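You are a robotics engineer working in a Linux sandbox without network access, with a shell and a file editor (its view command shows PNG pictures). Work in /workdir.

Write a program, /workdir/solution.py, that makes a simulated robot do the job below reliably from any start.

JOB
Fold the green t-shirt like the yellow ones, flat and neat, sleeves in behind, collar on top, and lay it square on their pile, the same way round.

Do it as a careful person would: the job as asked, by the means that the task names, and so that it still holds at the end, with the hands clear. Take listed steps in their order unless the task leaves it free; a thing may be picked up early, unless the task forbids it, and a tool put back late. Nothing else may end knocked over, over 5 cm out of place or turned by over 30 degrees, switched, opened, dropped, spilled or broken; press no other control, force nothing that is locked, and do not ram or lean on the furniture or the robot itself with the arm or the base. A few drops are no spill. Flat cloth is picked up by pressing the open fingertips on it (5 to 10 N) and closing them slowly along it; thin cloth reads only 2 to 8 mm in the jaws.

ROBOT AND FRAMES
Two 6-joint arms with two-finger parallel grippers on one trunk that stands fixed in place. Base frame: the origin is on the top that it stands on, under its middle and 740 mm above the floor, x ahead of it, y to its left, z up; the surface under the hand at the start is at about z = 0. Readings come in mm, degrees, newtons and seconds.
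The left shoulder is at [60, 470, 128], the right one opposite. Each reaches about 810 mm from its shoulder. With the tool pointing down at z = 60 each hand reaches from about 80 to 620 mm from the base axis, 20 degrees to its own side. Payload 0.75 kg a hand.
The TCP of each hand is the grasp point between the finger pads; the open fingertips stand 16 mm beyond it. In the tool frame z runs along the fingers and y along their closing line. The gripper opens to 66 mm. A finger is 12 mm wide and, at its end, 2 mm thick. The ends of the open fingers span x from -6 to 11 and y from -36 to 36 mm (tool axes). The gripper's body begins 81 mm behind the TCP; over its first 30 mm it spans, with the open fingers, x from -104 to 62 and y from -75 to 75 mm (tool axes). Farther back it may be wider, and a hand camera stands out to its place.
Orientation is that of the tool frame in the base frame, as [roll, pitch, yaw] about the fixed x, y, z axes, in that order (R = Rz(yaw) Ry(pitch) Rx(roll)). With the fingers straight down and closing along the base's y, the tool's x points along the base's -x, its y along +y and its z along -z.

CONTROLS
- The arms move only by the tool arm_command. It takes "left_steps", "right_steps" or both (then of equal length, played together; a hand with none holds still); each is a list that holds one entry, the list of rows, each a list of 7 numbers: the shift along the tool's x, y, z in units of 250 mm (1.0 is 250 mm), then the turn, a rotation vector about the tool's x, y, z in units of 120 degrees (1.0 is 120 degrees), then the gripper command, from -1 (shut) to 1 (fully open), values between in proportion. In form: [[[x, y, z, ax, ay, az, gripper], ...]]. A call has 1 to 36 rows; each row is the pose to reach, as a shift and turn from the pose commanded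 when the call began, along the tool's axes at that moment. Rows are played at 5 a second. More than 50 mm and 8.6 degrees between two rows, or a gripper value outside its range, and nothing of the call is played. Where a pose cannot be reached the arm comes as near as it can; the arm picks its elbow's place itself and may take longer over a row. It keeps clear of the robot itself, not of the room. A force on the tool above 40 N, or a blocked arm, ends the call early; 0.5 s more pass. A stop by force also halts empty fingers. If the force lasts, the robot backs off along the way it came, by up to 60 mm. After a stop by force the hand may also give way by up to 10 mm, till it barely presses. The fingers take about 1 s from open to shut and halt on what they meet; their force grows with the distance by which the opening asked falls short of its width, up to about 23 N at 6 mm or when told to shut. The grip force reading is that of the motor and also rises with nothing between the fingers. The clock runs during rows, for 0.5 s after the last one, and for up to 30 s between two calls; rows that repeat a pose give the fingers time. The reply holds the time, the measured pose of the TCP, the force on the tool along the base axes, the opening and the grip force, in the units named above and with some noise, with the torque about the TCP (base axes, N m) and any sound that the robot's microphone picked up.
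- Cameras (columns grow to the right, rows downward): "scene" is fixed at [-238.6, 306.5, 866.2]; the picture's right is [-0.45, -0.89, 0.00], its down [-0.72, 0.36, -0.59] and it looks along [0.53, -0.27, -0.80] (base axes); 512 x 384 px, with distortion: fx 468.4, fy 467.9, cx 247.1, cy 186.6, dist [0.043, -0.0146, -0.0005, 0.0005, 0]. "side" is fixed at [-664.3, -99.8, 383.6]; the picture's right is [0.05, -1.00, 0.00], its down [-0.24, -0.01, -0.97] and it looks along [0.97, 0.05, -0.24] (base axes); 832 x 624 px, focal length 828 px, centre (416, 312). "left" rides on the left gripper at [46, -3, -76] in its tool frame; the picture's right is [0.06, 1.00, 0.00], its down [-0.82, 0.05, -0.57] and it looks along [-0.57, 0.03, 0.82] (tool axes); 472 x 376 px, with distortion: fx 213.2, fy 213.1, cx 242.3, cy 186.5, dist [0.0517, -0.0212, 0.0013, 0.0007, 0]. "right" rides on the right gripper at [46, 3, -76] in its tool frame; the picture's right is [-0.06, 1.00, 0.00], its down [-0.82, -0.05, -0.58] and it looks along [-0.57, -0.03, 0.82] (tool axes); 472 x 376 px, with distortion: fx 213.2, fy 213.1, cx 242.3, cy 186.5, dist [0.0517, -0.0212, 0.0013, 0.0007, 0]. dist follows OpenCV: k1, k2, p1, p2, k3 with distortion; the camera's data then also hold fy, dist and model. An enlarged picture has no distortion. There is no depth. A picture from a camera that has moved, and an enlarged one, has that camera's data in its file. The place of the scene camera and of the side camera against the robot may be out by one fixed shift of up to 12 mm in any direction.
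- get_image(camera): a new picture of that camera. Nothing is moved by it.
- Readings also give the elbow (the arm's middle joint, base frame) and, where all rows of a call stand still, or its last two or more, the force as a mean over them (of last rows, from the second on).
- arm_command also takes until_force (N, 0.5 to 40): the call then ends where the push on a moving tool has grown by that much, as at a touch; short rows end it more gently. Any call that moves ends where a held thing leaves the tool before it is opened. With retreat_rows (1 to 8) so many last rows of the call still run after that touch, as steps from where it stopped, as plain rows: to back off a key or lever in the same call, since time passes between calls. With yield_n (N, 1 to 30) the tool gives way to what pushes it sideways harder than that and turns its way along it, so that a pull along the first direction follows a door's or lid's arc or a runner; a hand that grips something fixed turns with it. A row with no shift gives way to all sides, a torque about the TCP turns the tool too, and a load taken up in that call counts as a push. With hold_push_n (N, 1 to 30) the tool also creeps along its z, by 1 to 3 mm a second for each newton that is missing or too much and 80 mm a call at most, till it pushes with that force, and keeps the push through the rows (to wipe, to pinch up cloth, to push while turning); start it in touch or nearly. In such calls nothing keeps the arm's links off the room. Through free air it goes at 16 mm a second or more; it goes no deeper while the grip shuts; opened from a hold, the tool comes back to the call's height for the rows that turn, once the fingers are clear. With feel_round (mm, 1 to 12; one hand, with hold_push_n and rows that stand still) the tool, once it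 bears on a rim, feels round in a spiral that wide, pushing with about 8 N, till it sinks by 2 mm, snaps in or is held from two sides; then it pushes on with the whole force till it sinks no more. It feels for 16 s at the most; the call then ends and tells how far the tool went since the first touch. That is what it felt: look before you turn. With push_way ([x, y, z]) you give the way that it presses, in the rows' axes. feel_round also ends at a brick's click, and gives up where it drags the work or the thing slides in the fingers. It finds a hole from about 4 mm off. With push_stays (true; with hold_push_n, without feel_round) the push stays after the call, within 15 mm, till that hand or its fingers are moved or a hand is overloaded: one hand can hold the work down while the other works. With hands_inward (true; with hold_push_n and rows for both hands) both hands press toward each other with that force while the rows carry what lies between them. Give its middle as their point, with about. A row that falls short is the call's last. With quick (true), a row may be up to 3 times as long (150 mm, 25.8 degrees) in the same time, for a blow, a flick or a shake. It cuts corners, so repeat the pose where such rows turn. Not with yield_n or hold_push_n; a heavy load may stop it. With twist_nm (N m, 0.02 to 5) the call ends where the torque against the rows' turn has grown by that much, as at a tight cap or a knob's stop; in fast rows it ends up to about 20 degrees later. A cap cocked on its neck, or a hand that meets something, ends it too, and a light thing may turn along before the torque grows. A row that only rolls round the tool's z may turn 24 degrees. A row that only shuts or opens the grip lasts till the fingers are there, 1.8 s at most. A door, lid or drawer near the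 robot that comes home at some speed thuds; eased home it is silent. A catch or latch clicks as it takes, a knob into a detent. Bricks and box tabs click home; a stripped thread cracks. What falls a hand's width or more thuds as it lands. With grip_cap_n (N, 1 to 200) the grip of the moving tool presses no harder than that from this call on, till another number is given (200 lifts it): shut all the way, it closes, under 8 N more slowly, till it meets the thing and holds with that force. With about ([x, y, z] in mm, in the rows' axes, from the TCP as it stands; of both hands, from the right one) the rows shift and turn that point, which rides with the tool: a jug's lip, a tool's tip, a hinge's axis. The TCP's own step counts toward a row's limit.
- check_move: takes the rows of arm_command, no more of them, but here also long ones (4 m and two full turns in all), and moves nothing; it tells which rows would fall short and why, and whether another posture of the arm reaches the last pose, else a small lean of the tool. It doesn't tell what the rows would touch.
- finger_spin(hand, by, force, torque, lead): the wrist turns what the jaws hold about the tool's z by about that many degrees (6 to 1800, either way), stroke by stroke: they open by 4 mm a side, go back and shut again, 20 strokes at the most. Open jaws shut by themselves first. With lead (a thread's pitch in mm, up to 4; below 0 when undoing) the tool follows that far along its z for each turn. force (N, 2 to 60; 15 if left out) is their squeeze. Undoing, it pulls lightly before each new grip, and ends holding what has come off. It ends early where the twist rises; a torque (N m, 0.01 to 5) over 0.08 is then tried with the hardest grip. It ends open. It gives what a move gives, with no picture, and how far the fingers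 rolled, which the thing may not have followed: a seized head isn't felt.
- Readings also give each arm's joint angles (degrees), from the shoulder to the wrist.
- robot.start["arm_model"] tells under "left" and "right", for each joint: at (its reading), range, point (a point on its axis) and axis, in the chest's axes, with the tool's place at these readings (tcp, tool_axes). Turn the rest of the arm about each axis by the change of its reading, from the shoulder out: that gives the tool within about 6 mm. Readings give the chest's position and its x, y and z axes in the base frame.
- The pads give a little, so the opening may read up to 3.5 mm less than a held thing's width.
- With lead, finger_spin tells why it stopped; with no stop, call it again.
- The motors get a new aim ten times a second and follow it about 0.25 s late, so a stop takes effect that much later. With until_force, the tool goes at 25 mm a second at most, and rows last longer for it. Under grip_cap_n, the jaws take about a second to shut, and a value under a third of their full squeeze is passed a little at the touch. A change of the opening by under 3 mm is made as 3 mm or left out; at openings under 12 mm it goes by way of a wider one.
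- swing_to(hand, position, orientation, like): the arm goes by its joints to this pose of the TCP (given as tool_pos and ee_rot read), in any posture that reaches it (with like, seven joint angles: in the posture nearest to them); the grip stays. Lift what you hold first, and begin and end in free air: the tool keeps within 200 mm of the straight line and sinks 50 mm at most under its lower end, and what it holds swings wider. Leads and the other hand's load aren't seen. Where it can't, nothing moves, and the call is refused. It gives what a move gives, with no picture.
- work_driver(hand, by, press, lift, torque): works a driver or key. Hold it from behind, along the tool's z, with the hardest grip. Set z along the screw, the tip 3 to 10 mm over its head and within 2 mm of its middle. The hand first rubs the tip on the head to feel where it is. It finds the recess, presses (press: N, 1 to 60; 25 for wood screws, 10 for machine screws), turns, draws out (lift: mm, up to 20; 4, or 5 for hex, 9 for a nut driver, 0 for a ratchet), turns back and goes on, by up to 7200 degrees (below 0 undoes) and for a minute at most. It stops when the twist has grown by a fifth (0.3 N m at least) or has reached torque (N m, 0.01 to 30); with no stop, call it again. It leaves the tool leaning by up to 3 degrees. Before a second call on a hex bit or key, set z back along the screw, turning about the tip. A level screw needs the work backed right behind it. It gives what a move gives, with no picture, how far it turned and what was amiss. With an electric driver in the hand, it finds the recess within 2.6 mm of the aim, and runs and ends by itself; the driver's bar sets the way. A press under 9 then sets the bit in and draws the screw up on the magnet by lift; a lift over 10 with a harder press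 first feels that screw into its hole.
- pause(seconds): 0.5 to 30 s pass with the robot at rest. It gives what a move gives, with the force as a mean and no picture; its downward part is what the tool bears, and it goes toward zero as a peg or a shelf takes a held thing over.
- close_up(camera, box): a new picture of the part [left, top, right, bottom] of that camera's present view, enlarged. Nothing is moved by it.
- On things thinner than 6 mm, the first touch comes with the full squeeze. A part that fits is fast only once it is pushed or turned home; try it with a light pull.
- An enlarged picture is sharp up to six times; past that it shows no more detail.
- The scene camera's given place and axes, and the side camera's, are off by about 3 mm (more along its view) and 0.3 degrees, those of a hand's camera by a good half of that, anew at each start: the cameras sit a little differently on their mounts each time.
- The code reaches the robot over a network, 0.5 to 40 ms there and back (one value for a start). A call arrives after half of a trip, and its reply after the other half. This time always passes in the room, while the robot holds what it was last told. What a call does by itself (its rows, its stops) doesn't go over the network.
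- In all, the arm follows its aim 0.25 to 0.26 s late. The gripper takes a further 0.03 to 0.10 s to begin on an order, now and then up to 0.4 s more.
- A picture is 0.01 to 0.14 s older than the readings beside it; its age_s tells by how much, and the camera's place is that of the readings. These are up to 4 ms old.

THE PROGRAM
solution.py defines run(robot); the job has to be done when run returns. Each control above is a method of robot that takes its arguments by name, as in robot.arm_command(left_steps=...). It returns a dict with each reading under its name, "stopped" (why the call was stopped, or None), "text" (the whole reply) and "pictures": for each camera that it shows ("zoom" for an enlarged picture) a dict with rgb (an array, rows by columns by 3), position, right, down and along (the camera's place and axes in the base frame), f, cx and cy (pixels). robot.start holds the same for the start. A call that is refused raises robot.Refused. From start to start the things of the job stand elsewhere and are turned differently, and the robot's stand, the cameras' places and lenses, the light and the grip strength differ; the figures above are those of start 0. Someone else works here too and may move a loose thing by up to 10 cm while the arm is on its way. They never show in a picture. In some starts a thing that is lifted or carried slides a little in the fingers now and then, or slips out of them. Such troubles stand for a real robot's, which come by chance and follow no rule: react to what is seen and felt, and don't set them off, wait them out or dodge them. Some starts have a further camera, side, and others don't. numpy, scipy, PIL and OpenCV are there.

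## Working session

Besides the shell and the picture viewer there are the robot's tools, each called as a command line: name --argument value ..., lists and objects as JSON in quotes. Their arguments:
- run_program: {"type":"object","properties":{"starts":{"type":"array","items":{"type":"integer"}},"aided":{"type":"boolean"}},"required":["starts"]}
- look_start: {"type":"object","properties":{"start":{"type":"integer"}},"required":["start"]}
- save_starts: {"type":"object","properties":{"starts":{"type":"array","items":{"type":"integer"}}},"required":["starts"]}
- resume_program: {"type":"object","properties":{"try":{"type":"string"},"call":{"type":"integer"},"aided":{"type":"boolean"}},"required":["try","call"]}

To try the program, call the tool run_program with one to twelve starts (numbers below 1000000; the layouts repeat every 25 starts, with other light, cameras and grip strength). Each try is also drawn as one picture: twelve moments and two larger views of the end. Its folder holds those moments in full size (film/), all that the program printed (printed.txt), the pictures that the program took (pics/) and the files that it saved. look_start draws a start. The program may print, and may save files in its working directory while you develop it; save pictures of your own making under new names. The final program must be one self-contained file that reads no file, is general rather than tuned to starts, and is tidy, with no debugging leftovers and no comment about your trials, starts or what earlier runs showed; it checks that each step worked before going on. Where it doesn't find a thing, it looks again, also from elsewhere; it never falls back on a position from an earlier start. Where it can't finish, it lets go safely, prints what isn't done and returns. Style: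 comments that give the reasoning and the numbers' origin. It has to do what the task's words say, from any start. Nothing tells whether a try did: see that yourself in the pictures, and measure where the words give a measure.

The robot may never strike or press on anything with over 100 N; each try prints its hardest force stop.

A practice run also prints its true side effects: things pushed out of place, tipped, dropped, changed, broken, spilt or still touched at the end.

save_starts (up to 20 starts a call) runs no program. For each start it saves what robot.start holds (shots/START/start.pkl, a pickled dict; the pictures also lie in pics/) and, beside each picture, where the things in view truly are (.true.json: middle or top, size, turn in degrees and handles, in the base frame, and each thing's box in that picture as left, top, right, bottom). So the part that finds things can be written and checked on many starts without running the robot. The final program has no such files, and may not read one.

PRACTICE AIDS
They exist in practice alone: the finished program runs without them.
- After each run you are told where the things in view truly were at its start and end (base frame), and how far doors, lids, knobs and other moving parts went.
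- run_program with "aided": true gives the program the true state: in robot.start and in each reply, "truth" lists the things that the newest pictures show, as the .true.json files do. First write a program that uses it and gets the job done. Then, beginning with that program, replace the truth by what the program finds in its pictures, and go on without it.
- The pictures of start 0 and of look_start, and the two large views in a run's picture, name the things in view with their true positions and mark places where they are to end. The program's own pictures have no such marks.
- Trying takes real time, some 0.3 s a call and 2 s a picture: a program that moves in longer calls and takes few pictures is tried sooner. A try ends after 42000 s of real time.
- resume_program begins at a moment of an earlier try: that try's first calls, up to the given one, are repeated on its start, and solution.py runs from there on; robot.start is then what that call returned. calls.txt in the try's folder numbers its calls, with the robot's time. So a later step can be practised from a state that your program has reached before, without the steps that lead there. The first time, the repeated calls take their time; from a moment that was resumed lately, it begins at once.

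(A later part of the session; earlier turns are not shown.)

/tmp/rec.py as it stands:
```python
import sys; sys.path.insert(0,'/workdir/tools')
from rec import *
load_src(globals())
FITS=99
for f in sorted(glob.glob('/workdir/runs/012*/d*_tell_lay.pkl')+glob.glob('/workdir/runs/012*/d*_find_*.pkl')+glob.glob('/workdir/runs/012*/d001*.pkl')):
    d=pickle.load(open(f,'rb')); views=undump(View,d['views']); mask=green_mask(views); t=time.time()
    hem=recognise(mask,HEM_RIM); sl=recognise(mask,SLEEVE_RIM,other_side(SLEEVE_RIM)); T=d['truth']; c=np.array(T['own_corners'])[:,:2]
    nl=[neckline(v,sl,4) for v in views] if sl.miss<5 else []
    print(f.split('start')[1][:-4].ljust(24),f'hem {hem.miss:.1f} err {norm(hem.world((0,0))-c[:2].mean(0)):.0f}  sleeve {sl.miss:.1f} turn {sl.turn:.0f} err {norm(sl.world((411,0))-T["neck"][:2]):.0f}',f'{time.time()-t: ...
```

```bash
cd /workdir; cat dev/hooks.py dev/s1.py dev/cfg.py tools/build.py tools/lib.py tools/rec.py tools/chk.sh
```

```text
# ---- development hooks
import pickle, time, os, re, functools
np.set_printoptions(precision=0, suppress=True, linewidth=250)
LOG = open('log.txt', 'w'); T0 = time.time(); DEV = {'robot': None, 'n': 0, 'truth': None, 'depth': 0, 'folder': None}
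_m = re.search(r'start(\d+)', os.getcwd()); START = int(_m.group(1)) if _m else 0
def log(*a): print(*a, file=LOG, flush=True)
def now(): return DEV['folder'].arms.reading['time'] if DEV['folder'] else 0
def note_truth(r):
    for t in r.get('truth') or []:
        if 'green' in t['name']: DEV['truth'] = t
        elif 'yellow' in t['name'] and t['centre'][2] > 25: DEV['pile'] = t
def tstr():
    t = DEV['truth']
    return '' if not t else f"corners {np.round(t['own_corners']).astype(int).tolist()} neck {np.round(t['neck']).astype(int).tolist()} open {t.get('lies_open')} top {t.get('top_z')}"
class Spy:
    def __init__(s, robot): s.r = robot; s.start = robot.start; s.Refused = robot.Refused; s.calls = 0
    def arm_command(s, **k):
        if time.time() - T0 > CAP: raise TimeUp
        k.update(EXTRA); t = time.time(); r = s.r.arm_command(**k); s.calls += 1
        A = DEV['folder'].arms; MOVES.append(dict(cmd=dict(A.commanded), steps=k, reading={q: v for q, v in r.items() if q not in ('pictures', 'truth')}, stack=list(STACK))); pickle.dump(MOVES, open('moves.pkl', 'wb'))
        n = len(next(v for q, v in k.items() if q.endswith('steps'))[0])
        log('  ' * DEV['depth'] + f"#{s.calls} t={r['time']:.1f} rows {n} real {time.time() - t:.0f}", *(f"{h[0]} {np.round(r[h + '_tool_pos'])} w {r[h + '_gripper_width']} g {r[h + '_grip_force']} Fz {r[h + '_ft_force'][2]:.0f}" for h in HANDS if h + '_steps' in k), r['stopped'] or '')
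        s.last = k; return r
    def get_image(s, camera):
        r = s.r.get_image(camera=camera); s.calls += 1; note_truth(r); return r
    def close_up(s, **k):
        s.calls += 1; return s.r.close_up(**k)
EXTRA = {}; CAP = 8000; MOVES = []; SIDE_CAM = None
class TimeUp(Exception): pass
def dump(tag, **k):
    f = DEV['folder']; DEV['n'] += 1
    pickle.dump(dict(tag=tag, t=now(), truth=DEV['truth'], pile=DEV.get('pile'), views=[dict(vars(v)) for v in f.views], **k), open(f"d{DEV['n']:03d}_{tag}.pkl", 'wb'))
def snap(tag):
    f = DEV['folder']; DEV['n'] += 1
    ims = [f.robot.get_image(camera=c)['pictures'][c]['rgb'] for c in ('scene', 'side') if c in f.robot.start['pictures'] or SIDE_CAM]
    ims = [cv2.resize(i, (i.shape[1] * 624 // i.shape[0], 624)) for i in ims]
    cv2.imwrite(f"s{DEV['n']:03d}_{tag}.jpg", np.hstack(ims)[..., ::-1]); log('  ' * DEV['depth'] + f"SNAP {DEV['n']} {tag}", tstr())
STACK = []
def plain(v):
    if isinstance(v, Lie): return ('lie', v.origin, v.turn, getattr(v, 'rim', None), {k: getattr(v, k) for k in ('length', 'width', 'stray', 'miss') if hasattr(v, k)})
    if isinstance(v, (tuple, list)): return [plain(x) for x in v]
    if isinstance(v, np.ndarray) and v.size > 12: return v
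    return v
def brief(v):
    if isinstance(v, Strip): return f'Strip({np.round(v.origin)},{v.turn:.1f},L{v.length:.0f} W{v.width:.0f} stray{v.stray:.0f})'
    if isinstance(v, Lie): return f'Lie({np.round(v.origin)},{v.turn:.1f},m{getattr(v, "miss", 0):.1f})'
    if isinstance(v, Pose): return f'P({np.round(v.tip)},y{v.yaw:.0f},l{np.round(v.lean)})'
    if isinstance(v, dict): return '{' + ','.join(f'{k}:{brief(x)}' for k, x in v.items()) + '}'
    if isinstance(v, (tuple, list)): return '(' + ','.join(brief(x) for x in v) + ')'
    if isinstance(v, np.ndarray): return str(np.round(v)) if v.size <= 12 else f'area {v.sum() * CELL ** 2:.0f}' if v.dtype == bool else f'abs50/90/max {np.percentile(abs(v), (50, 90, 100))}'
    if isinstance(v, (float, np.floating)): return f'{v:.1f}'
    return 'fn' if callable(v) else type(v).__name__ if isinstance(v, View) else str(v)
STAGES = {'take_far_corners', 'lay_doubled', 'lay_by_hem', 'fold_sides', 'fold_in_half', 'fold_onto_pile', 'stack', 'inspect'}
def save_state(name, args):
    f = DEV['folder']; A = f.arms
    if not hasattr(f, 'robot'): return
    room = dict(vars(f.room)); room['pile'] = dict(vars(f.room.pile))
    pickle.dump(dict(stage=name, t=now(), args=plain(args), errors=f.errors, room=room, views=[dict(vars(v)) for v in f.views], commanded=A.commanded, offsets=A.offsets,
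                     pose={h: vars(p) for h, p in A.pose.items()}, reading={k: v for k, v in A.reading.items() if k != 'pictures'}), open(f'state{f.robot.calls:03d}_{name}.pkl', 'wb'))
def trace(cls, name, dumps=False):
    fn = getattr(cls, name)
    @functools.wraps(fn)
    def wrapped(self, *a, **k):
        if isinstance(self, Skills): DEV['folder'] = self
        if name in STAGES: save_state(name, a)
        log('  ' * DEV['depth'] + f'> {name}', brief(a), f't={now():.0f} real={time.time() - T0:.0f}'); DEV['depth'] += 1; STACK.append(name); out = None
        try:
            out = fn(self, *a, **k); return out
        except Setback as e:
            if not getattr(e, 'seen', 0): e.seen = 1; log('  ' * DEV['depth'] + 'SETBACK', e)
            raise
        finally:
            DEV['depth'] -= 1; STACK.pop()
            if out is not None: log('  ' * DEV['depth'] + f'< {name}', brief(out))
            if dumps: dump(name, out=plain(out), args=[plain(x) for x in a if isinstance(x, (Lie, np.ndarray))], poses={h: vars(p) for h, p in DEV['folder'].arms.pose.items()})
    setattr(cls, name, wrapped)
for _n, _f in list(vars(Folder).items()):
    if callable(_f) and not _n.startswith('_'): trace(Folder, _n, _n in ('find_ends', 'find_strip', 'find_half', 'inspect'))
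for _n in ('get_bearings', 'pinch', 'nip', 'release', 'guide', 'carry'): trace(Skills, _n, _n in ('get_bearings', 'pinch'))
_move = Arms.move
def _snapping_move(self, *legs, **k):
    try: return _move(self, *legs, **k)
    finally:
        if STACK and STACK[-1] in SNAP_IN or STACK and STACK[-1] == 'nip' and any(self.pose[h].opening == 0 and h in legs[-1] for h in HANDS) and 'step' in legs[-1]: snap([s for s in STACK if s not in ('guide', 'lay', 'pinch', 'lay_flat', 'hoist', 'take_edges')][-1]); log('  ' * DEV['depth'] + 'POSES', brief(self.pose), 'TIPS', *(np.round(self.tip(h)) for h in HANDS))
Arms.move = _snapping_move
SNAP_IN = {'guide', 'release'}
_run = run
def run(robot):
    note_truth(robot.start); variant()
    try: _run(Spy(robot))
    except TimeUp: log('TIME UP')
    snap('end'); f = DEV['folder']; log('PILE', vars(f.room.pile), DEV.get('pile')); log('END', now(), time.time() - T0, DEV['truth'])
def variant(): pass

def unplain(v):
    if isinstance(v, tuple) and v and v[0] == 'lie':
        m = Match.__new__(Match) if v[3] is not None else Strip.__new__(Strip) if 'length' in v[4] else Lie.__new__(Lie)
        vars(m).update(origin=v[1], turn=v[2], rim=v[3], **v[4]); return m
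    return [unplain(x) for x in v] if isinstance(v, list) else v
def restore(robot, path):
    s = pickle.load(open(path, 'rb')); make = lambda cls, d: (lambda o: (vars(o).update(d), o)[1])(cls.__new__(cls))
    room = make(Room, {**s['room'], 'pile': make(Pile, s['room']['pile'])})
    arms = make(Arms, dict(robot=robot, reading=s['reading'], offsets=s['offsets'], room=room, commanded=s['commanded'], pose={h: Pose(**p) for h, p in s['pose'].items()}))
    DEV['folder'] = make(Folder, dict(robot=robot, arms=arms, errors=s['errors'], room=room, views=[make(View, v) for v in s['views']], starts=0))
    return DEV['folder'], unplain(s['args'])
# ---- experiment: half fold first, then the sides onto the pile
P = dict(fold=206., drag=30., depth=235., how='mid', half=95., over=110., z_turn=195., shift=0., press=1., far_in=180.)
def fold_in_half(self, hem, neck):
    fold = P['fold']
    def finder(side):
        def find(mask):
            lies = [Match(mask, m.rim, m) for m in (hem, neck)]
            frame = Lie(np.mean([m.world((fold, 0)) for m in lies], 0), lies[0].turn + wrap(lies[1].turn - lies[0].turn) / 2)
            edge = min(np.median(abs(edges(mask, frame, np.arange(-20., 1, 10))[side > 0])), HEM[1] + 8)
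            return frame.world((0, side * (edge - INSET))), frame.turn + 90
        return find
    if P['how'] == 'mid':
        self.pinch({h: finder(SIDE[h]) for h in HANDS})
        span = np.clip(norm(self.arms.pose[L].tip - self.arms.pose[R].tip), 274, 299)
        visits = [(L, (fold + INSET, P['half']), REACH), (R, (385, P['half']), REACH)]
        lie = self.lay(span + TAUT, fold + P['depth'] + P['drag'], fold, P['depth'], [(435, 60), (385, 170), (250, 190), (fold - 10, 160)], visits, range(-60, -9, 5))
    else:
        self.pinch({h: neck.finder(SHOULDER_HOLD * (1, SIDE[h])) for h in HANDS})
        span = np.clip(norm(self.arms.pose[L].tip - self.arms.pose[R].tip), 274, 299) + TAUT
        path = P['path']
        over = lambda a: {h: np.array([a, SIDE[h] * span / 2]) for h in HANDS}
        visits = [(L, (fold + INSET, P['half']), REACH), (R, (385, P['half']), REACH)] + [(h, over(path[n][0])[h], LONG_REACH) for h in HANDS for n in (1, -1)]
        outline = np.array([(435, 60), (385, 170), (250, 190), (fold - 10, 160)])
        lie = self.room.place(np.vstack([outline, other_side(outline)]), visits, range(-60, -9, 5), over(path[0][0]))
        stations = [{h: at(lie.world(over(a)[h]), z) for h in HANDS} for a, z in path]
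        self.carry(stations[0]); self.guide(stations[1], step=35); self.guide(*stations[2:], step=30); self.release(*HANDS)
    return self.find_half(lie)
def find_half(self, lie):
    self.survey()
    self.views += self.look_at(L, lie.world((310, 0)), 380)
    return Match(green_mask(self.views, 8), NECK_RIM, lie)
def push_pile(self, hand, way):
    pile, arms = self.room.pile, self.arms
    toward = pile.heading - 90 * SIDE[hand]
    edge = pile.middle - (pile.width / 2 + 4 + 6) * unit(toward)
    yaw = azimuth(hand, edge) + wrap(toward - azimuth(hand, edge))
    pose = Pose(at(edge - 18 * unit(toward), 9), yaw, 18 * unit(toward))
    self.go({hand: pose.moved(z=110)})
    arms.move({hand: pose.moved(z=14)}, step=25)
    pose = pose.moved(z=-np.clip(arms.tip(hand)[2] - arms.pose[hand].tip[2], -2, 12))
    arms.move({hand: pose}, {hand: pose.moved((way + 18 + 5) * unit(toward))}, step=12)
    snap('push'); log('PUSH', arms.tip(hand), arms.pose[hand].tip)
    arms.move({hand: pose.moved((way - 5) * unit(toward))}, {hand: pose.moved((way - 5) * unit(toward), 110)}, step=30)
def steer(self, *stations, step, lean=(0, 0)):
    arms = self.arms
    lags = {h: np.clip(arms.tip(h) - arms.pose[h].tip, -15, 15) for h in HANDS}
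    line = at(unit(heading(arms.pose[L].tip - arms.pose[R].tip)), 0)
    lags = {h: (0, 0, lags[h][2]) + line * (line @ (lags[L] + lags[R])) / 2 for h in HANDS}
    self.guide(*({h: s[h] - lags[h] for h in HANDS} for s in stations), step=step, lean=lean)
def fold_onto_pile(self, neck):
    half = P['half']
    if P['shift']: self.push_pile(R, P['shift']); self.room.pile.middle = self.room.pile.middle + P['shift'] * unit(self.room.pile.heading + 90)
    keep = self.views
    pile = self.room.pile = Pile(self.look_at_pile(), self.room.pile); self.room.update([]); log('PILE NOW', vars(pile), DEV.get('pile'))
    def finder(far):
        def find(mask):
            now = Match(mask, NECK_RIM, neck)
            crease = np.median(edges(mask, Lie(now.origin, now.turn - 90), -np.arange(half - 20, half + 21, 10))[0])
            a = min(crease + P['far_in'], below_shoulder(half)[0]) if far else crease + INSET
            held[far] = a; held['crease'] = crease; log('HELD', held, brief(now))
            return now.world((a, half)), now.turn
        return find
    held = {}
    global PRESS
    PRESS *= P['press']; self.pinch({L: finder(False), R: finder(True)}, P.get('jaws', JAWS), 8.); PRESS /= P['press']
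    middle = (held['crease'] + COLLAR_TIP[0]) / 2
    ends = {L: held[False] - middle - STRETCH / 2, R: held[True] - middle + STRETCH / 2}
    goal = Lie(pile.middle + 4 * unit(pile.heading), pile.heading)
    zt = P['z_turn']
    path = P.get('lay') or [(105, 400), (78, 360), (-P['over'], zt), (-.75 * half, 168), (.15 * half, 72), (half - WAD, 24)]
    stations = [{h: at(goal.world((ends[h], b)), pile.top + z) for h in HANDS} for b, z in path]
    if P.get('probe', 1):
        self.guide({h: at(self.arms.pose[h].tip, 170) for h in HANDS}, step=40)
        gap = norm(np.array(DEV['truth']['own_corners'][0]) - self.arms.tip(R)); log('HEM GAP', gap); demand(gap < 85, f'hem not held {gap:.0f}')
    self.carry(stations[0])
    self.guide(stations[1], step=25)
    for less in range(0, 90, 6):
        with contextlib.suppress(Blocked):
            self.steer({h: p + at(less * unit(goal.turn + 90), 0) for h, p in stations[2].items()}, step=28); log('OVER', -path[2][0] - less); break
    self.steer(*stations[3:], step=26, lean=P.get('lean', 0) * unit(goal.turn - 90))
    self.release(*HANDS)
    for a, b in P.get('pats', []): self.pat(R, goal.world((a, b)))
def pat(self, hand, xy):
    arms, top = self.arms, self.room.pile.top
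    self.rest(OTHER[hand])
    pose = self.postures(hand, at(xy, top + 20), self.room.pile.heading + P.get('pat_yaw', 0), P.get('pat_open', 4.), 0)[0][1]
    self.go({hand: pose.moved(z=65)})
    EXTRA['until_force'] = 12
    with contextlib.suppress(Setback): arms.move({hand: pose.moved(z=-10)}, step=12)
    del EXTRA['until_force']
    snap('pat'); log('PAT', brief(pose), arms.tip(hand))
    arms.move({hand: pose.moved(z=75)}, step=30)
    snap('patted')
def inspect(self):
    pile = self.room.pile
    self.rest(*HANDS)
    self.views = self.look_at_pile()
    box = np.array([at(p, z) for p in pile.outline(35) for z in (0, 90)])
    for cam in ('scene', 'side'):
            v = self.pictures(cam)[0]; uv = v.pixels(box); b = np.clip(np.r_[uv.min(0), uv.max(0)], 0, np.tile(v.rgb.shape[1::-1], 2))
            cv2.imwrite(f'zoom_{cam}.jpg', self.robot.close_up(camera=cam, box=[int(e) for e in b])['pictures']['zoom']['rgb'][..., ::-1])
for _f in (fold_in_half, find_half, push_pile, steer, fold_onto_pile, pat, inspect):
    setattr(Folder, _f.__name__, _f); trace(Folder, _f.__name__, _f.__name__ in ('find_half', 'inspect'))
def run(robot):
    global SIDE_CAM
    note_truth(robot.start); spy = Spy(robot); log('P', P)
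    try:
        if STATE:
            SIDE_CAM = True; spy.calls = int(re.search(r'state(\d+)', STATE).group(1)); f, args = restore(spy, STATE)
        else:
            f = Folder(spy); f.get_bearings(); args = f.spread()
        f.fold_onto_pile(f.fold_in_half(*args) if len(args) == 2 else args[0]); f.inspect()
    except Setback as e: log('FAILED', e); print(e)
    snap('end'); log('PILE', vars(f.room.pile), DEV.get('pile')); log('END', now(), time.time() - T0, DEV['truth'])
STATE = None
STATE = '/workdir/runs/017_start609/state151_fold_onto_pile.pkl'
P.update(jaws=52., far_in=172., press=1.5, half=100., probe=0, lean=60., lay=[(100, 405), (72, 362), (-48, 255), (-50, 165), (10, 78), (76, 26)], pats=[(-88, -70), (-85, 68)])
"""build.py [dev file]: concatenates src/ (and a dev hook file) into solution.py"""
import sys,glob
s=''.join(open(f).read() for f in sorted(glob.glob('/workdir/src/[a-y]_*.py')))
for f in sys.argv[1:]: s+='\n\n'+open(f).read()
open('/workdir/solution.py','w').write(s)
import sys,glob,pickle,time; sys.path.insert(0,'/workdir/tools')
def load_src(g,upto='zzz'):
    for f in sorted(glob.glob('/workdir/src/[a-y]_*.py')):
        if f.split('/')[-1]<=upto: exec(compile(open(f).read(),f,'exec'),g)
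import sys; sys.path.insert(0,'/workdir/tools')
from lib import *
def undump(View,ds):
    out=[]
    for d in ds:
        v=View.__new__(View); v.__dict__.update(d); out.append(v)
    return out
class FakeRobot:
    start={'pictures':{'scene':0,'left':0,'right':0,'side':0}}
class FakeArms:
    robot=FakeRobot()
#!/bin/bash
# kinematic check of the current experiment (without the saved state), then build it
cd /workdir; grep -v '^STATE' dev/cfg.py > /tmp/cfg_nostate.py
python3 tools/build.py dev/hooks.py dev/s1.py /tmp/cfg_nostate.py && KIN=1 python3 tools/sim.py ${1:-9} 1 2>&1 | tail -5
grep -E 'SETBACK|FAILED|OVER|PAT|POSES' /tmp/sim/1_start${1:-9}/log.txt | tail -${2:-9} | cut -c1-220
python3 tools/build.py dev/hooks.py dev/s1.py dev/cfg.py
```

```bash
cd /workdir; cat tools/sim.py; cat tools/result.py tools/last.sh tools/kin_all.sh tools/stages.py tools/story.sh tools/top.py
```

```text
"""Cheap stand-in world (one-layer cloth, no self-contact, ideal arms) for logic tests: sim.py START [seed]"""
import sys, os, pickle, time, importlib.util, shutil, numpy as np, cv2
sys.path.insert(0,'/workdir/tools')
from truth import truth
from scipy.spatial import Delaunay
from scipy import sparse
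from scipy.spatial.transform import Rotation as Rot
S=int(sys.argv[1]); SEED=int(sys.argv[2]) if len(sys.argv)>2 else 0
d=f'/tmp/sim/{SEED}_start{S}'; shutil.rmtree(d,ignore_errors=True); os.makedirs(d); os.chdir(d)
sp=importlib.util.spec_from_file_location('sol','/workdir/solution.py');M=importlib.util.module_from_spec(sp);sp.loader.exec_module(M)
M.calibrate=lambda views,wall:({v.camera:np.zeros(12 if v.camera in M.HANDS else 6) for v in views},999)
rng=np.random.default_rng(SEED+S*100); T=truth(S); TP=T.get('pile') or dict(centre=[58,-198],yaw=-68)
PC,PH=np.array(TP['centre'][:2],float),TP['yaw']+90; BK=np.array(T['basket']['centre'][:2]); FARX=BK[0]+180; MU=float(os.environ.get('MU',.5))
class Cloth:
    def __init__(s):
        H=np.array([M.HEM,M.ARMPIT,M.CUFF,M.SLEEVE,M.SEAM,M.COLLAR_TIP,M.NAPE]); out=np.vstack([H,(H*[1,-1])[::-1]]); rim=M.along(np.vstack([out,out[:1]]),19); c=np.float32(out)
        g=np.array([(i*16.5,(j+.5*(i%2))*19) for i in range(32) for j in range(-16,17)]); g=g[[cv2.pointPolygonTest(c,tuple(map(float,p)),True)>9 for p in g]]
        P=s.P=np.vstack([rim,g]); t=Delaunay(P).simplices; ar=lambda t:((P[t[:,1]]-P[t[:,0]])*(P[t[:,2]]-P[t[:,0]])[:,::-1]*[1,-1]).sum(1)/2
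        t=t[[cv2.pointPolygonTest(c,tuple(map(float,p)),True)>1 for p in P[t].mean(1)]]; s.tri=t; A=abs(ar(t)); n=len(P); E={}
        for k,(a,b,c_) in enumerate(t):
            for i,j,o in((a,b,c_),(b,c_,a),(c_,a,b)): E.setdefault((min(i,j),max(i,j)),[]).append((o,k))
        e=np.array(list(E)); s.D=sparse.csr_matrix((np.tile([1.,-1],len(e)),(np.repeat(np.arange(len(e)),2),e.ravel())),(len(e),n)); s.DT=s.D.T.tocsr(); s.L=np.linalg.norm(s.D@P,axis=1)
        K=sparse.lil_matrix((n,n))
        for (i,j),os_ in E.items():
            if len(os_)==2:
                idx=[i,j,os_[0][0],os_[1][0]]; w=np.linalg.svd(np.c_[P[idx],np.ones(4)].T)[2][-1]; w=w/abs(w[2])*s.L[0]/(2*A[os_[0][1]]/np.linalg.norm(P[i]-P[j]))/s.L[0]
                K[np.ix_(idx,idx)]+=np.outer(w,w)*((P[i]-P[j])**2).sum()/(A[os_[0][1]]+A[os_[1][1]])*2
        s.K=K.tocsr()*9810*14**3*(A.sum()/n)**-1    # per unit node mass; bending length 20 mm
        s.k=2.2e6; s.x=np.c_[P,np.full(n,2.)]; s.v=0*s.x; s.pins={}; s.calm=0
        s.corner=[int(np.linalg.norm(P-p,axis=1).argmin()) for p in(M.HEM,M.HEM*[1,-1],M.SLEEVE*[1,-1],M.SLEEVE,M.NAPE)]
    def ground(s):
        q=M.placed(s.x[:,:2]-PC,0,-PH); inside=np.minimum(110-abs(q[:,0]),90-abs(q[:,1])); return 2+np.clip(inside*2+20,0,38)
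    def run(s,T,a,b):
        if not s.pins and s.calm>2: return
        dt=4e-4; n=int(T/dt); x,v=s.x,s.v; x0=x.copy()
        P=[(i,a[h][0]+loc@a[h][1].T,b[h][0]+loc@b[h][1].T) for h,(i,loc) in s.pins.items()]
        for k in range(n):
            if k%10==0: g=s.ground()
            dd=s.D@x; l=np.sqrt(np.einsum('ij,ij->i',dd,dd))+1e-6; w=s.k*(s.L/l-1); w[w>0]*=.3
            f=s.DT@(dd*w[:,None]-(s.D@v)*100)-s.K@x; f[:,2]-=9810; v+=dt*f; v*=1-dt*3
            push=np.clip((g-x[:,2])/dt,None,150)-v[:,2]; c=push>0
            if c.any():
                vt=v[c,:2]; sp=np.sqrt((vt*vt).sum(1))+1e-9; v[c,:2]=vt*np.maximum(1-MU*push[c]/sp,0)[:,None]; v[c,2]+=push[c]
            for i,p,q in P: v[i]=(p+(q-p)*(k+1)/n-x[i])/dt*.2
            x+=dt*v
        s.calm=s.calm+1 if abs(x-x0).max()<.5 and not s.pins else 0
class Refused(Exception): pass
class Robot:
    Refused=Refused
    def __init__(s):
        s.st=pickle.load(open(f'/workdir/shots/{S}/start.pkl','rb')); s.t=0; s.w={h:66. for h in M.HANDS}; s.c=c=Cloth(); s.frames=[]
        s.pose={h:(np.array(s.st[h+'_tool_pos']),Rot.from_euler('xyz',s.st[h+'_ee_rot'],degrees=True).as_matrix()) for h in M.HANDS}
        s.mount={h:(s.pose[h][1].T@(s.st['pictures'][h]['position']-s.pose[h][0]),s.pose[h][1].T@np.array([s.st['pictures'][h][k] for k in('right','down','along')]).T) for h in M.HANDS}
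        if os.environ.get('KIN') or os.environ.get('FLAT'): c.x[:,:2]+=1000; s.start=s.reading(); s.start['pictures']={k:s.picture(k) for k in('scene','left','right')}; return
        c.x[:,:2]=M.placed((c.P-[220,0])*[1,rng.choice([-1,1])],[1000,1000],rng.uniform(0,360)); i=int(np.linalg.norm(c.P-[rng.uniform(150,260),rng.uniform(-70,70)],axis=1).argmin()); c.pins['x']=([i],np.zeros((1,3))); p=c.x[i].copy(); I=np.eye(3)
        for dz,tt in((420,1.5),(0,1),(-380,1.5)): q=p+[0,0,dz]; c.run(tt,{'x':(p,I)},{'x':(q,I)}); p=q
        c.pins={}; c.x[:,:2]+=T['green']['centre'][:2]-c.x[:,:2].mean(0); c.run(.3,0,0)
        s.start=s.reading(); s.start['pictures']={k:s.picture(k) for k in('scene','left','right')}
    def reading(s):
        r=dict(time=s.t,stopped=None,text=''); x=s.c.x
        for h in M.HANDS:
            p,R=s.pose[h]; q=M.inverse(h,p,R); q[[0,3,5]]*=-M.SIDE[h]
            r.update({h+'_tool_pos':p.copy(),h+'_ee_rot':Rot.from_matrix(R).as_euler('xyz',degrees=True),h+'_gripper_width':3. if h in s.c.pins else round(s.w[h]),h+'_grip_force':0,h+'_ft_force':[0,0,0],h+'_joint angles':[q[0],q[1],0,*q[2:]]})
        r['truth']=[dict(name='green',centre=x.mean(0),own_corners=x[s.c.corner[:4]].copy(),neck=x[s.c.corner[4]].copy(),top_z=round(x[:,2].max()))]
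        return r
    def arm_command(s,**k):
        hs=[h for h in M.HANDS if h+'_steps' in k]; n=len(k[hs[0]+'_steps'][0]); assert 1<=n<=36; p0=dict(s.pose); s.cmd=getattr(s,'cmd',dict(s.pose)); p0=dict(s.cmd)
        for i in range(n):
            a=dict(s.pose); T=.2
            for h in hs:
                r=np.array(k[h+'_steps'][0][i]); p=p0[h][0]+p0[h][1]@r[:3]*250; R=p0[h][1]@Rot.from_rotvec(r[3:6]*120,degrees=True).as_matrix()
                assert np.linalg.norm(p-s.cmd[h][0])<=50 and np.degrees(Rot.from_matrix(R@s.cmd[h][1].T).magnitude())<=8.6 and abs(r[6])<=1
                s.cmd[h]=(p,R); tip=p+16*R[:,2]; s.pose[h]=(p+[0,0,max(0,3-tip[2])],R); w=(r[6]+1)*33
                if w!=s.w[h] and np.linalg.norm(p-a[h][0])<9: T=.6
                if w==0 and s.w[h]>0:
                    dist=np.linalg.norm((s.c.x-tip)*[1,1,.4],axis=1); idx=np.argsort(dist)[:4]; idx=idx[dist[idx]<15]
                    if len(idx): s.c.pins[h]=(idx,(s.c.x[idx]-s.pose[h][0])@R*[.7,.5,0]+[0,0,14])
                if w>0: s.c.pins.pop(h,None)
                s.w[h]=w
            s.c.run(T,a,s.pose); s.t+=T
        s.c.run(.5,s.pose,s.pose); s.t+=.5
        if s.c.calm<3: s.frames.append(s.top())
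        return s.reading()
    def picture(s,cam):
        pic=dict(s.st['pictures'][cam])
        if cam in M.HANDS:
            p,R=s.pose[cam]; A=R@s.mount[cam][1]; pic.update(position=p+R@s.mount[cam][0],right=A[:,0],down=A[:,1],along=A[:,2])
        v=M.View(cam,pic,s.reading()); H,W=pic['rgb'].shape[:2]
        if not hasattr(s,'rays'): s.rays={}
        if cam not in s.rays: s.rays[cam]=v.rays(np.mgrid[:H,:W][::-1].reshape(2,-1).T)
        ray=s.rays[cam]@v.axes.T; hit=lambda z:np.where(ray[:,2:]<-1e-3,v.pos[:2]+ray[:,:2]*((z-v.pos[2])/np.minimum(ray[:,2:],-1e-3)),9999)
        im=np.tile(np.uint8([140,80,60]),(H*W,1)); t=hit(0); im[(t[:,0]<FARX)&(t[:,0]>FARX-770)&(abs(t[:,1])<620)]=(215,160,90)
        for z in(20,45,70): im[(abs(hit(z)-BK)<[120,155]).all(1)]=(200,185,165)
        for z in(10,25,38): q=M.placed(hit(z)-PC,0,-PH); on=(abs(q)<[110,90]).all(1); im[on]=(215,182,80)
        im[on&(abs(np.hypot(q[:,0]-100,q[:,1])-52)<6)]=(180,143,60); im=im.reshape(H,W,3)
        uv=v.pixels(s.c.x)[s.c.tri]
        for tr in uv[(uv>-999).all((1,2))]: cv2.fillConvexPoly(im,np.int32(tr*16),(60,125,75),shift=4)
        im[cv2.erode(1-v.clear,np.ones((9,9),np.uint8))>0]=25; pic['rgb']=im; return pic
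    def get_image(s,camera): r=s.reading(); r['pictures']={camera:s.picture(camera)}; return r
    def close_up(s,camera,box): r=s.reading(); r['pictures']={'zoom':s.picture(camera)}; return r
    def top(s):
        im=np.full((400,400,3),60,np.uint8); px=lambda p:np.int32((np.array([480,730])-np.asarray(p)[...,1::-1])/2.3)
        cv2.line(im,tuple(px([FARX,500])),tuple(px([FARX,-500])),(0,0,200)); cv2.circle(im,tuple(px([0,0])),20,(0,0,0),-1)
        cv2.fillPoly(im,[px(M.placed([[110,90],[-110,90],[-110,-90],[110,-90]],PC,PH))],(60,180,200)); cv2.rectangle(im,tuple(px(BK-[120,155])),tuple(px(BK+[120,155])),(200,200,200),-1)
        X=s.c.x[s.c.tri]; nz=np.cross(X[:,1]-X[:,0],X[:,2]-X[:,0]); nz=nz[:,2]/(np.linalg.norm(nz,axis=1)+1e-9); cnt=np.zeros((400,400),np.uint8)
        for k in np.argsort(X[...,2].mean(1)): z=X[k,:,2].mean(); cv2.fillConvexPoly(im,px(X[k]),(int(60+z*.35),int(110+60*abs(nz[k])),20) if nz[k]>0 else (int(60+z*.35),int(110+60*abs(nz[k])),140))
        for i,k in enumerate(s.c.corner): cv2.putText(im,'HHSSn'[i],tuple(px(s.c.x[k])+[-4,4]),0,.4,(255,255,255))
        for h in M.HANDS:
            q=M.inverse(h,*s.pose[h])
            for c_,r in zip(*M.body(h,q)): cv2.circle(im,tuple(px(c_)),int(r/2.3),(0,0,0),1)
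        cv2.putText(im,f'{s.t:.0f} '+'/'.join(getattr(M,'STACK',[])[-2:]),(3,392),0,.42,(255,255,255)); return im
r=Robot(); t=time.time(); M.LOOP=24
class Done(Exception): pass
def planned(f,fn):
    place=f.room.place; got=[]
    def spy(*a): got.append(place(*a)); raise Done
    M.save_state=lambda *a:0; f.room.place=spy
    try: fn()
    except Done: pass
    del f.room.place; return got[0]
def put(lie,P): r.c.x[:,:2]=lie.world(P); r.c.x[:,2]=2; r.c.v*=0; r.c.pins={}
if os.environ.get('KIN'):
    # kinematics only: the cloth jumps to the ideal state after each step
    r.c.run=lambda *a:0; M.ATTEMPTS=1
    def reflect(P,a,b):
        n=M.unit(M.heading(b-a)+90); d=(P-a)@n; return P-2*np.minimum(d,0)[:,None]*n
    def after(name,fn):
        old=getattr(M.Folder,name)
        def new(f,*a): out=old(f,*a); pins=r.c.pins; fn(f,out); r.c.pins=pins; return out
        setattr(M.Folder,name,new)
    q=M.placed(r.c.P-M.SLEEVE,0,-M.heading(M.HEM*[1,-1]-M.SLEEVE)); c3=np.array(T['green']['own_corners'][3][:2]); cc=np.array(T['green']['centre'][:2])
    put(M.Lie(c3,M.heading(cc-c3)),np.c_[np.minimum(q[:,0],215-.25*abs(q[:,1])),q[:,1]*.3])
    after('trail',lambda f,lie:put(lie,np.c_[(510-q[:,0])*.4,q[:,1]*.2]))
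    LAST={}; place=M.Room.place
    def spy(*a): LAST['lie']=place(*a); return LAST['lie']
    M.Room.place=spy
    def diag(f,_):
        LAST['d']=LAST.get('d',0)+1
        if LAST['d']>=2: return put(LAST['lie'],np.c_[-abs(r.c.P[:,0]-305),r.c.P[:,1]]@np.eye(2))
        P=reflect(r.c.P,M.SLEEVE*[1,-1],M.HEM); P=M.placed(P-M.HEM,0,90-M.heading(M.SLEEVE*[1,-1]-M.HEM))+(0,-255); put(LAST['lie'],P*[-1,1-2*(SEED%2)])
    after('lay_doubled',diag)
    after('lay_flat',lambda f,lie:put(lie,r.c.P))
    after('swap_hands',lambda f,h:0)
    old_strip=M.Folder.find_strip; B=np.where(abs(r.c.P[:,1])>94,np.sign(r.c.P[:,1])*(188-abs(r.c.P[:,1])),r.c.P[:,1]); A=r.c.P[:,0]
    def find_strip(f,*a):
        T=M.TUCK; k=M.STACK[-1]
        put(LAST['lie'],np.c_[A if k=='fold_sides' else abs(A-T)+T-15 if k=='tuck_hem' else abs(A-203)+35,B]); return old_strip(f,*a)
    M.Folder.find_strip=find_strip
    if hasattr(M.Folder,'find_half'):
        old_half=M.Folder.find_half
        def find_half(f,*a):
            put(LAST['lie'],np.c_[abs(A-206)+206,r.c.P[:,1]]); return old_half(f,*a)
        M.Folder.find_half=find_half
        old_push=M.Folder.push_pile
        def push(f,h,way):
            old_push(f,h,way); PC[:]+=way*M.unit(PH-90*M.SIDE[h])
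        M.Folder.push_pile=push
    N=[int(os.environ.get('BACK',0))]
    def collar(f,*a):
        N[0]-=1; return None if N[0]>=0 else 0.
    M.Folder.find_collar=collar
    old_rel=M.Skills.release
    def rel(f,*h):
        old_rel(f,*h)
        if M.STACK and M.STACK[-1]=='swap_hands':
            qq=M.placed(r.c.P-M.SLEEVE,0,-M.heading(M.HEM*[1,-1]-M.SLEEVE)); put(LAST['lie'],np.c_[10-qq[:,0]*.45,qq[:,1]*.3])
    M.Skills.release=rel
try: M.run(r)
finally:
    from montage import montage
    F=[f for i,f in enumerate(r.frames)]
    F=F or [r.top()]
    cv2.imwrite('film.png',montage(F,10,(200,200)) if len(F)>30 else montage(F,6,(330,330))); pickle.dump(F,open('frames.pkl','wb'))
    q=M.placed(r.c.x[:,:2]-PC,0,-PH); print(S,SEED,'robot s',round(r.t),'real',round(time.time()-t),'extent on pile',q.min(0).round(),q.max(0).round(),'neck',q[r.c.corner[4]].round(),'hems',q[r.c.corner[:2]].round().tolist())
"""result.py RUN/START:n,...  snapshots (wider crop) + the end seen from above, zoomed"""
import sys,glob,cv2,os,numpy as np
os.environ.setdefault('BOX','(0,1,0,1)')
sys.path.insert(0,'/workdir/tools')
from top import *
def crop(x,h=190):
    q=x.astype(int); g=np.argwhere(cv2.erode(np.uint8((q[...,1]>q[...,2]*1.3+3)&(q[...,1]>q[...,0]*1.18+2)&(q[...,1]<170)),np.ones((5,5),np.uint8)))
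    lo,hi=(np.percentile(g,1,axis=0),np.percentile(g,99,axis=0)) if len(g) else (np.array([200,300]),np.array([400,500])); c=(lo+hi)/2; h=int(np.clip((hi-lo).max()/2+35,100,312))
    y0,x0=int(np.clip(c[0]-h,0,624-2*h)),int(np.clip(c[1]-h,0,832-2*h)); return cv2.convertScaleAbs(cv2.resize(x[y0:y0+2*h,x0:x0+2*h],(480,480),interpolation=cv2.INTER_CUBIC),alpha=1.35)
def above(run):
    fs=sorted(glob.glob(run+'/d*_inspect.pkl'))
    if not fs: return []
    d=pickle.load(open(fs[-1],'rb')); p=d['pile']; views=[v for v in undump(View,d['views']) if v.camera in HANDS]; h=wrap(p['yaw']+90); c=np.array(p['centre'][:2])
    ax=np.arange(168,-168,-.7); grid=plane(ax,ax,60); grid[...,:2]=placed(grid[...,:2],c,h); out=[]
    v=min(views,key=lambda v:norm(v.pos[:2]-c)); im=np.uint8(np.clip(v.sample(grid)[0][...,::-1]*1.3,0,255)).copy()
    for m,col in((0,(0,0,255)),(25,(255,255,255))): cv2.rectangle(im,(int((168-94.5-m)/.7),int((168-114.5-m)/.7)),(int((168+94.5+m)/.7),int((168+114.5+m)/.7)),col,1)
    cv2.putText(im,f"top {d['truth']['top_z']:.0f}",(8,470),0,.7,(255,255,255),2); return [im]
if __name__=='__main__':
    ims=[]
    for a in sys.argv[2:]:
        r,rest=a.split('/'); s,ns=(rest+':').split(':')[:2]; run=glob.glob(f'/workdir/runs/{r}_start{s}*')[0]; part=[]
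        for n in filter(None,ns.split(',')):
            f=glob.glob(f'{run}/s{int(n.rstrip("sc")):03d}_*.jpg')[0]; im=cv2.imread(f)
            for k,x in zip('cs',(im[:,:832],im[:,832:])):
                if x.shape[1] and (n[-1].isdigit() or n[-1]==k): part.append(crop(x)); cv2.putText(part[-1],f.split('/')[-1][1:-4],(8,50),0,.6,(255,255,255),2)
        part+=above(run)
        for z in sorted(glob.glob(run+'/zoom_*.jpg')):
            x=cv2.imread(z); k=480/max(x.shape[:2]); x=cv2.convertScaleAbs(cv2.resize(x,None,fx=k,fy=k,interpolation=cv2.INTER_AREA),alpha=1.3); y=np.zeros((480,480,3),np.uint8); y[:x.shape[0],:x.shape[1]]=x[:480,:480]; part.append(y)
        for x in part: cv2.putText(x,f'{r}/{s}',(8,24),0,.7,(255,255,255),2)
        ims+=part
    cols=int(sys.argv[1]); w=min(1920//cols,480); cv2.imwrite('/workdir/view/sheet.jpg',montage(ims,cols,(w,w)))
#!/bin/bash
# last.sh [n snapshots]: short log and sheet of the newest resume
cd /workdir; d=$(ls -d runs/* | tail -1); r=$(basename $d | sed 's/_start/\//')
grep -E '#|SETBACK|FAILED|OVER|PAT|POSES|SNAP|END|HELD' $d/log.txt | cut -c1-235 | tail -${2:-30}
python3 tools/result.py 4 $r:$(ls $d/s0*.jpg | grep -v _end | sed 's/.*\/s0*\([0-9]*\)_.*/\1'${3:-}'/' | tail -${1:-4} | paste -sd,)
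#!/bin/bash
# kin_all.sh SEED : 0 kind R, 1 kind L, 2 with a hem lay
seq 0 24 | xargs -P 2 -I{} sh -c "KIN=1 OMP_NUM_THREADS=1 python3 tools/sim.py {} $1 2>&1 | grep -v \"^{} $1 robot\" | tail -3 | sed \"s/^/{}: /\""
"""stages.py RUN [starts]: per start the flat state, the strip, the tucked strip, the packet and the end, each in its own frame"""
import sys; sys.path.insert(0,'/workdir/tools')
from top import *
import glob
def framed(f,lie,ar,br,z,res=1.0,marks=True):
    d=pickle.load(open(f,'rb')); views=undump(View,d['views']); xs,ys=np.arange(ar[1],ar[0],-res),np.arange(br[1],br[0],-res)
    g=plane(xs,ys,z); g[...,:2]=lie.world(g[...,:2]); tot=0; W=1e-30
    for v in views:
        rgb,seen=v.sample(g); b=rgb.max(-1); robot=(b<30)|((b<110)&(saturation(rgb)<.3))|(rgb[...,2]>rgb[...,1]); seen&=~(robot&(greenness(rgb)<.5))
        ray=g-np.float32(v.pos); f2=(ray*ray).sum(-1); w=seen*np.float64(v.focal[0]**2*ray[...,2]**4/f2**3)**3; tot=tot+w[...,None]*rgb; W=W+w
    im=np.uint8(np.clip(tot/W[...,None]*1.35,0,255))[...,::-1].copy(); px=lambda p:tuple(np.int32([(br[1]-p[1])/res,(ar[1]-p[0])/res]).tolist())
    t=d['truth']
    if t and marks:
        for i,c in enumerate(t['own_corners']+[t['neck']]): q=lie.own(np.array(c[:2])); cv2.circle(im,px(q),3,(0,0,255),-1); cv2.putText(im,'0123n'[i],px(q+(0,-6)),0,.6,(255,255,255),2)
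    cv2.putText(im,f.split('start')[-1][:8],(5,22),0,.7,(255,255,255),2); return im,px,d
if __name__=='__main__':
  rows=[]
  for d in sorted(glob.glob(f'/workdir/runs/{sys.argv[1]}_start*')):
    if len(sys.argv)>2 and d.split('start')[-1] not in sys.argv[2:]: continue
    fs=sorted(glob.glob(d+'/d*find_strip.pkl'))
    if not fs: continue
    fe=[f for f in sorted(glob.glob(d+'/d*find_ends.pkl')) if f<fs[-1]][-1]; o=pickle.load(open(fe,'rb'))['out']; fs=[f for f in fs if f>fe][:3]
    row=[framed(fe,Lie(*o[1][1:3]),(-40,460),(-270,270),4,1.1)[0]]
    for f in fs:
        o=pickle.load(open(f,'rb'))['out']
        if o is None: continue
        b,px,_=framed(f,Lie(*o[1:3]),(-40,460),(-190,190),10,1.1)
        cv2.rectangle(b,px((o[4]['length'],94)),px((0,-94)),(255,0,0),1); row.append(b)
    fi=sorted(glob.glob(d+'/d*inspect.pkl'))
    if fi:
        p=[pickle.load(open(f,'rb'))['pile'] for f in sorted(glob.glob(d+'/d*.pkl'))]; p=[x for x in p if x][-1]
        c,px,_=framed(fi[-1],Lie(np.array(p['centre'][:2]),p['yaw']+90),(-250,250),(-240,240),50,1.1); cv2.rectangle(c,px((114,94)),px((-114,-94)),(255,0,0),1); row.append(c)
    r=np.hstack([r[:454] for r in row]); rows.append(np.pad(r,((0,0),(0,max(0,1970-r.shape[1])),(0,0)))[:,:1970])
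  for i in range(0,len(rows),4): cv2.imwrite(f'/workdir/view/stages{i//4}.jpg',np.vstack(rows[i:i+4]))
  print(len(rows))
#!/bin/bash
# story.sh RUN : stage lines of each start
for d in runs/$1_start*; do echo "== $d $(grep VARIANT $d/log.txt)"; grep -E '^ *(> (take_corner|trail|lay_diag|lay_by|lay_by_sleeves|fold_sides|stack|inspect|let_go)|< (find_ends)|SETBACK|FRONT|TIME|END)' $d/log.txt | sed -E 's/^ *//; s/Lie\(\[[^]]*\],([-0-9]+)\.[0-9],/(\1 /g; s/ \{.*//; s/> lay_by.*\[ *([0-9]+)\. .* t=/lay_by\1 t=/; s/> ([a-z_]*) \(.*\) t=/\1 t=/; s/ real=[0-9]*//; s/< find_ends/ends/; s/None/-/g; s/,False//' | cut -c1-60 | tr '\n' '|' ; echo; done
"""top.py out cols files...: fused top views of dumps, with the true corners."""
import sys; sys.path.insert(0,'/workdir/tools')
from rec import *
import os
load_src(globals())
from montage import montage
def ortho(views,xs,ys,z=4,power=3):
    grid=plane(xs,ys,z); tot=0; W=1e-30
    for v in views:
        rgb,seen=v.sample(grid); b=rgb.max(-1); robot=(b<30)|((b<110)&(saturation(rgb)<.3))|(rgb[...,2]>rgb[...,1]); seen&=~(robot&(greenness(rgb)<.5))
        ray=grid-np.float32(v.pos); f2=(ray*ray).sum(-1); w=seen*np.float64(v.focal[0]**2*ray[...,2]**4/f2**3)**power; tot=tot+w[...,None]*rgb; W=W+w
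    return np.uint8(np.clip(tot/W[...,None]*1.25,0,255))
def draw(f,res=1.3,box=eval(os.environ.get("BOX","(20,700,-400,420)"))):
    d=pickle.load(open(f,'rb')); views=[v for v in undump(View,d["views"]) if not os.environ.get("NOSCENE") or v.camera!="scene"]; xs,ys=np.arange(box[1],box[0],-res),np.arange(box[3],box[2],-res)
    im=ortho(views,xs,ys)[...,::-1].copy(); px=lambda p:tuple(np.int32([(box[3]-p[1])/res,(box[1]-p[0])/res]).tolist())
    t=d['truth']
    if t:
        for i,c in enumerate(t['own_corners']+[t['neck']]): cv2.circle(im,px(c),3,(0,0,255),-1); cv2.putText(im,'0123n'[i],px(np.add(c[:2],(0,-6))),0,.6,(255,255,255),2)
    cv2.putText(im,f.split('start')[-1][:-4],(5,22),0,.7,(255,255,255),2); return im
if __name__=='__main__':
    ims=[draw(f) for f in sys.argv[3:]]; c=int(sys.argv[2]); w=min(1900//c,900); cv2.imwrite(sys.argv[1],montage(ims,c,(w,w*ims[0].shape[0]//ims[0].shape[1])))
```

```bash
cd /workdir; ls runs/016_start609 | head -80; ls runs/019_start609 | head -50; tail -5 runs/019_start609/log.txt | cut -c1-700
```

```text
calls.txt
d001_get_bearings.pkl
d002_find_ends.pkl
d004_pinch.pkl
d008_pinch.pkl
d012_find_ends.pkl
d014_pinch.pkl
d018_find_ends.pkl
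d020_pinch.pkl
d024_find_ends.pkl
d026_pinch.pkl
d031_find_strip.pkl
d033_pinch.pkl
d038_inspect.pkl
film
film.png
log.txt
pics
printed.txt
s003_nip.jpg
s005_trail.jpg
s006_trail.jpg
s007_nip.jpg
s009_carry.jpg
s010_lay_doubled.jpg
s011_release.jpg
s013_nip.jpg
s015_carry.jpg
s016_lay_doubled.jpg
s017_release.jpg
s019_nip.jpg
s021_carry.jpg
s022_lay_by_hem.jpg
s023_release.jpg
s025_nip.jpg
s027_carry.jpg
s028_fold_sides.jpg
s029_fold_sides.jpg
s030_release.jpg
s032_nip.jpg
s034_stack.jpg
s035_carry.jpg
s036_stack.jpg
s037_release.jpg
s039_end.jpg
solution.py
state042_take_far_corners.pkl
state059_lay_doubled.pkl
state083_lay_doubled.pkl
state099_lay_by_hem.pkl
state125_fold_sides.pkl
state156_stack.pkl
state182_inspect.pkl
calls.txt
d002_pinch.pkl
d012_inspect.pkl
film
film.png
log.txt
moves.pkl
pics
printed.txt
s001_nip.jpg
s003_carry.jpg
s004_fold_onto_pile.jpg
s005_steer.jpg
s006_steer.jpg
s007_release.jpg
s008_pat.jpg
s009_patted.jpg
s010_pat.jpg
s011_patted.jpg
s013_end.jpg
solution.py
state151_fold_onto_pile.pkl
state195_inspect.pkl
zoom_scene.jpg
zoom_side.jpg
    #201 t=251.2 rows 8 real 5 r [ 379. -296.  345.] w 65.8 g 0.0 Fz -7 
  < look_at_pile (View,View,View)
SNAP 13 end corners [[256, -192, 45], [223, -245, 43], [161, -201, 43], [178, -272, 55]] neck [266, -251, 43] open 0.29 top 78.0
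PILE {'top': np.float64(35.0), 'heading': -4.5139923095703125, 'middle': array([ 162., -239.]), 'length': np.float64(218.89143663636503), 'width': np.float64(180.31461997931254)} {'name': 'folded yellow t-shirt', 'centre': [166.0, -239.0, 31.0], 'size': [189.0, 229.0, 21.0], 'yaw': -94.0, 'tilt': 0, 'foot_top_z': [21.0, 42.0]}
END 251.2 967.5058686733246 {'name': 'green t-shirt', 'centre': [149.0, -241.0, 54.0], 'corners': [[254.0, -340.0, 49.0], [261.0, -154.0, 58.0], [61.0, -141.0, 60.0], [75.0, -332.0, 64.0]], 'top_z': 78.0, 'own_corners': [[256.0, -192.0, 45.0], [223.0, -245.0, 43.0], [161.0, -201.0, 43.0], [178.0, -272.0, 55.0]], 'lies_open': 0.29, 'neck': [266.0, -251.0, 43.0]}
```

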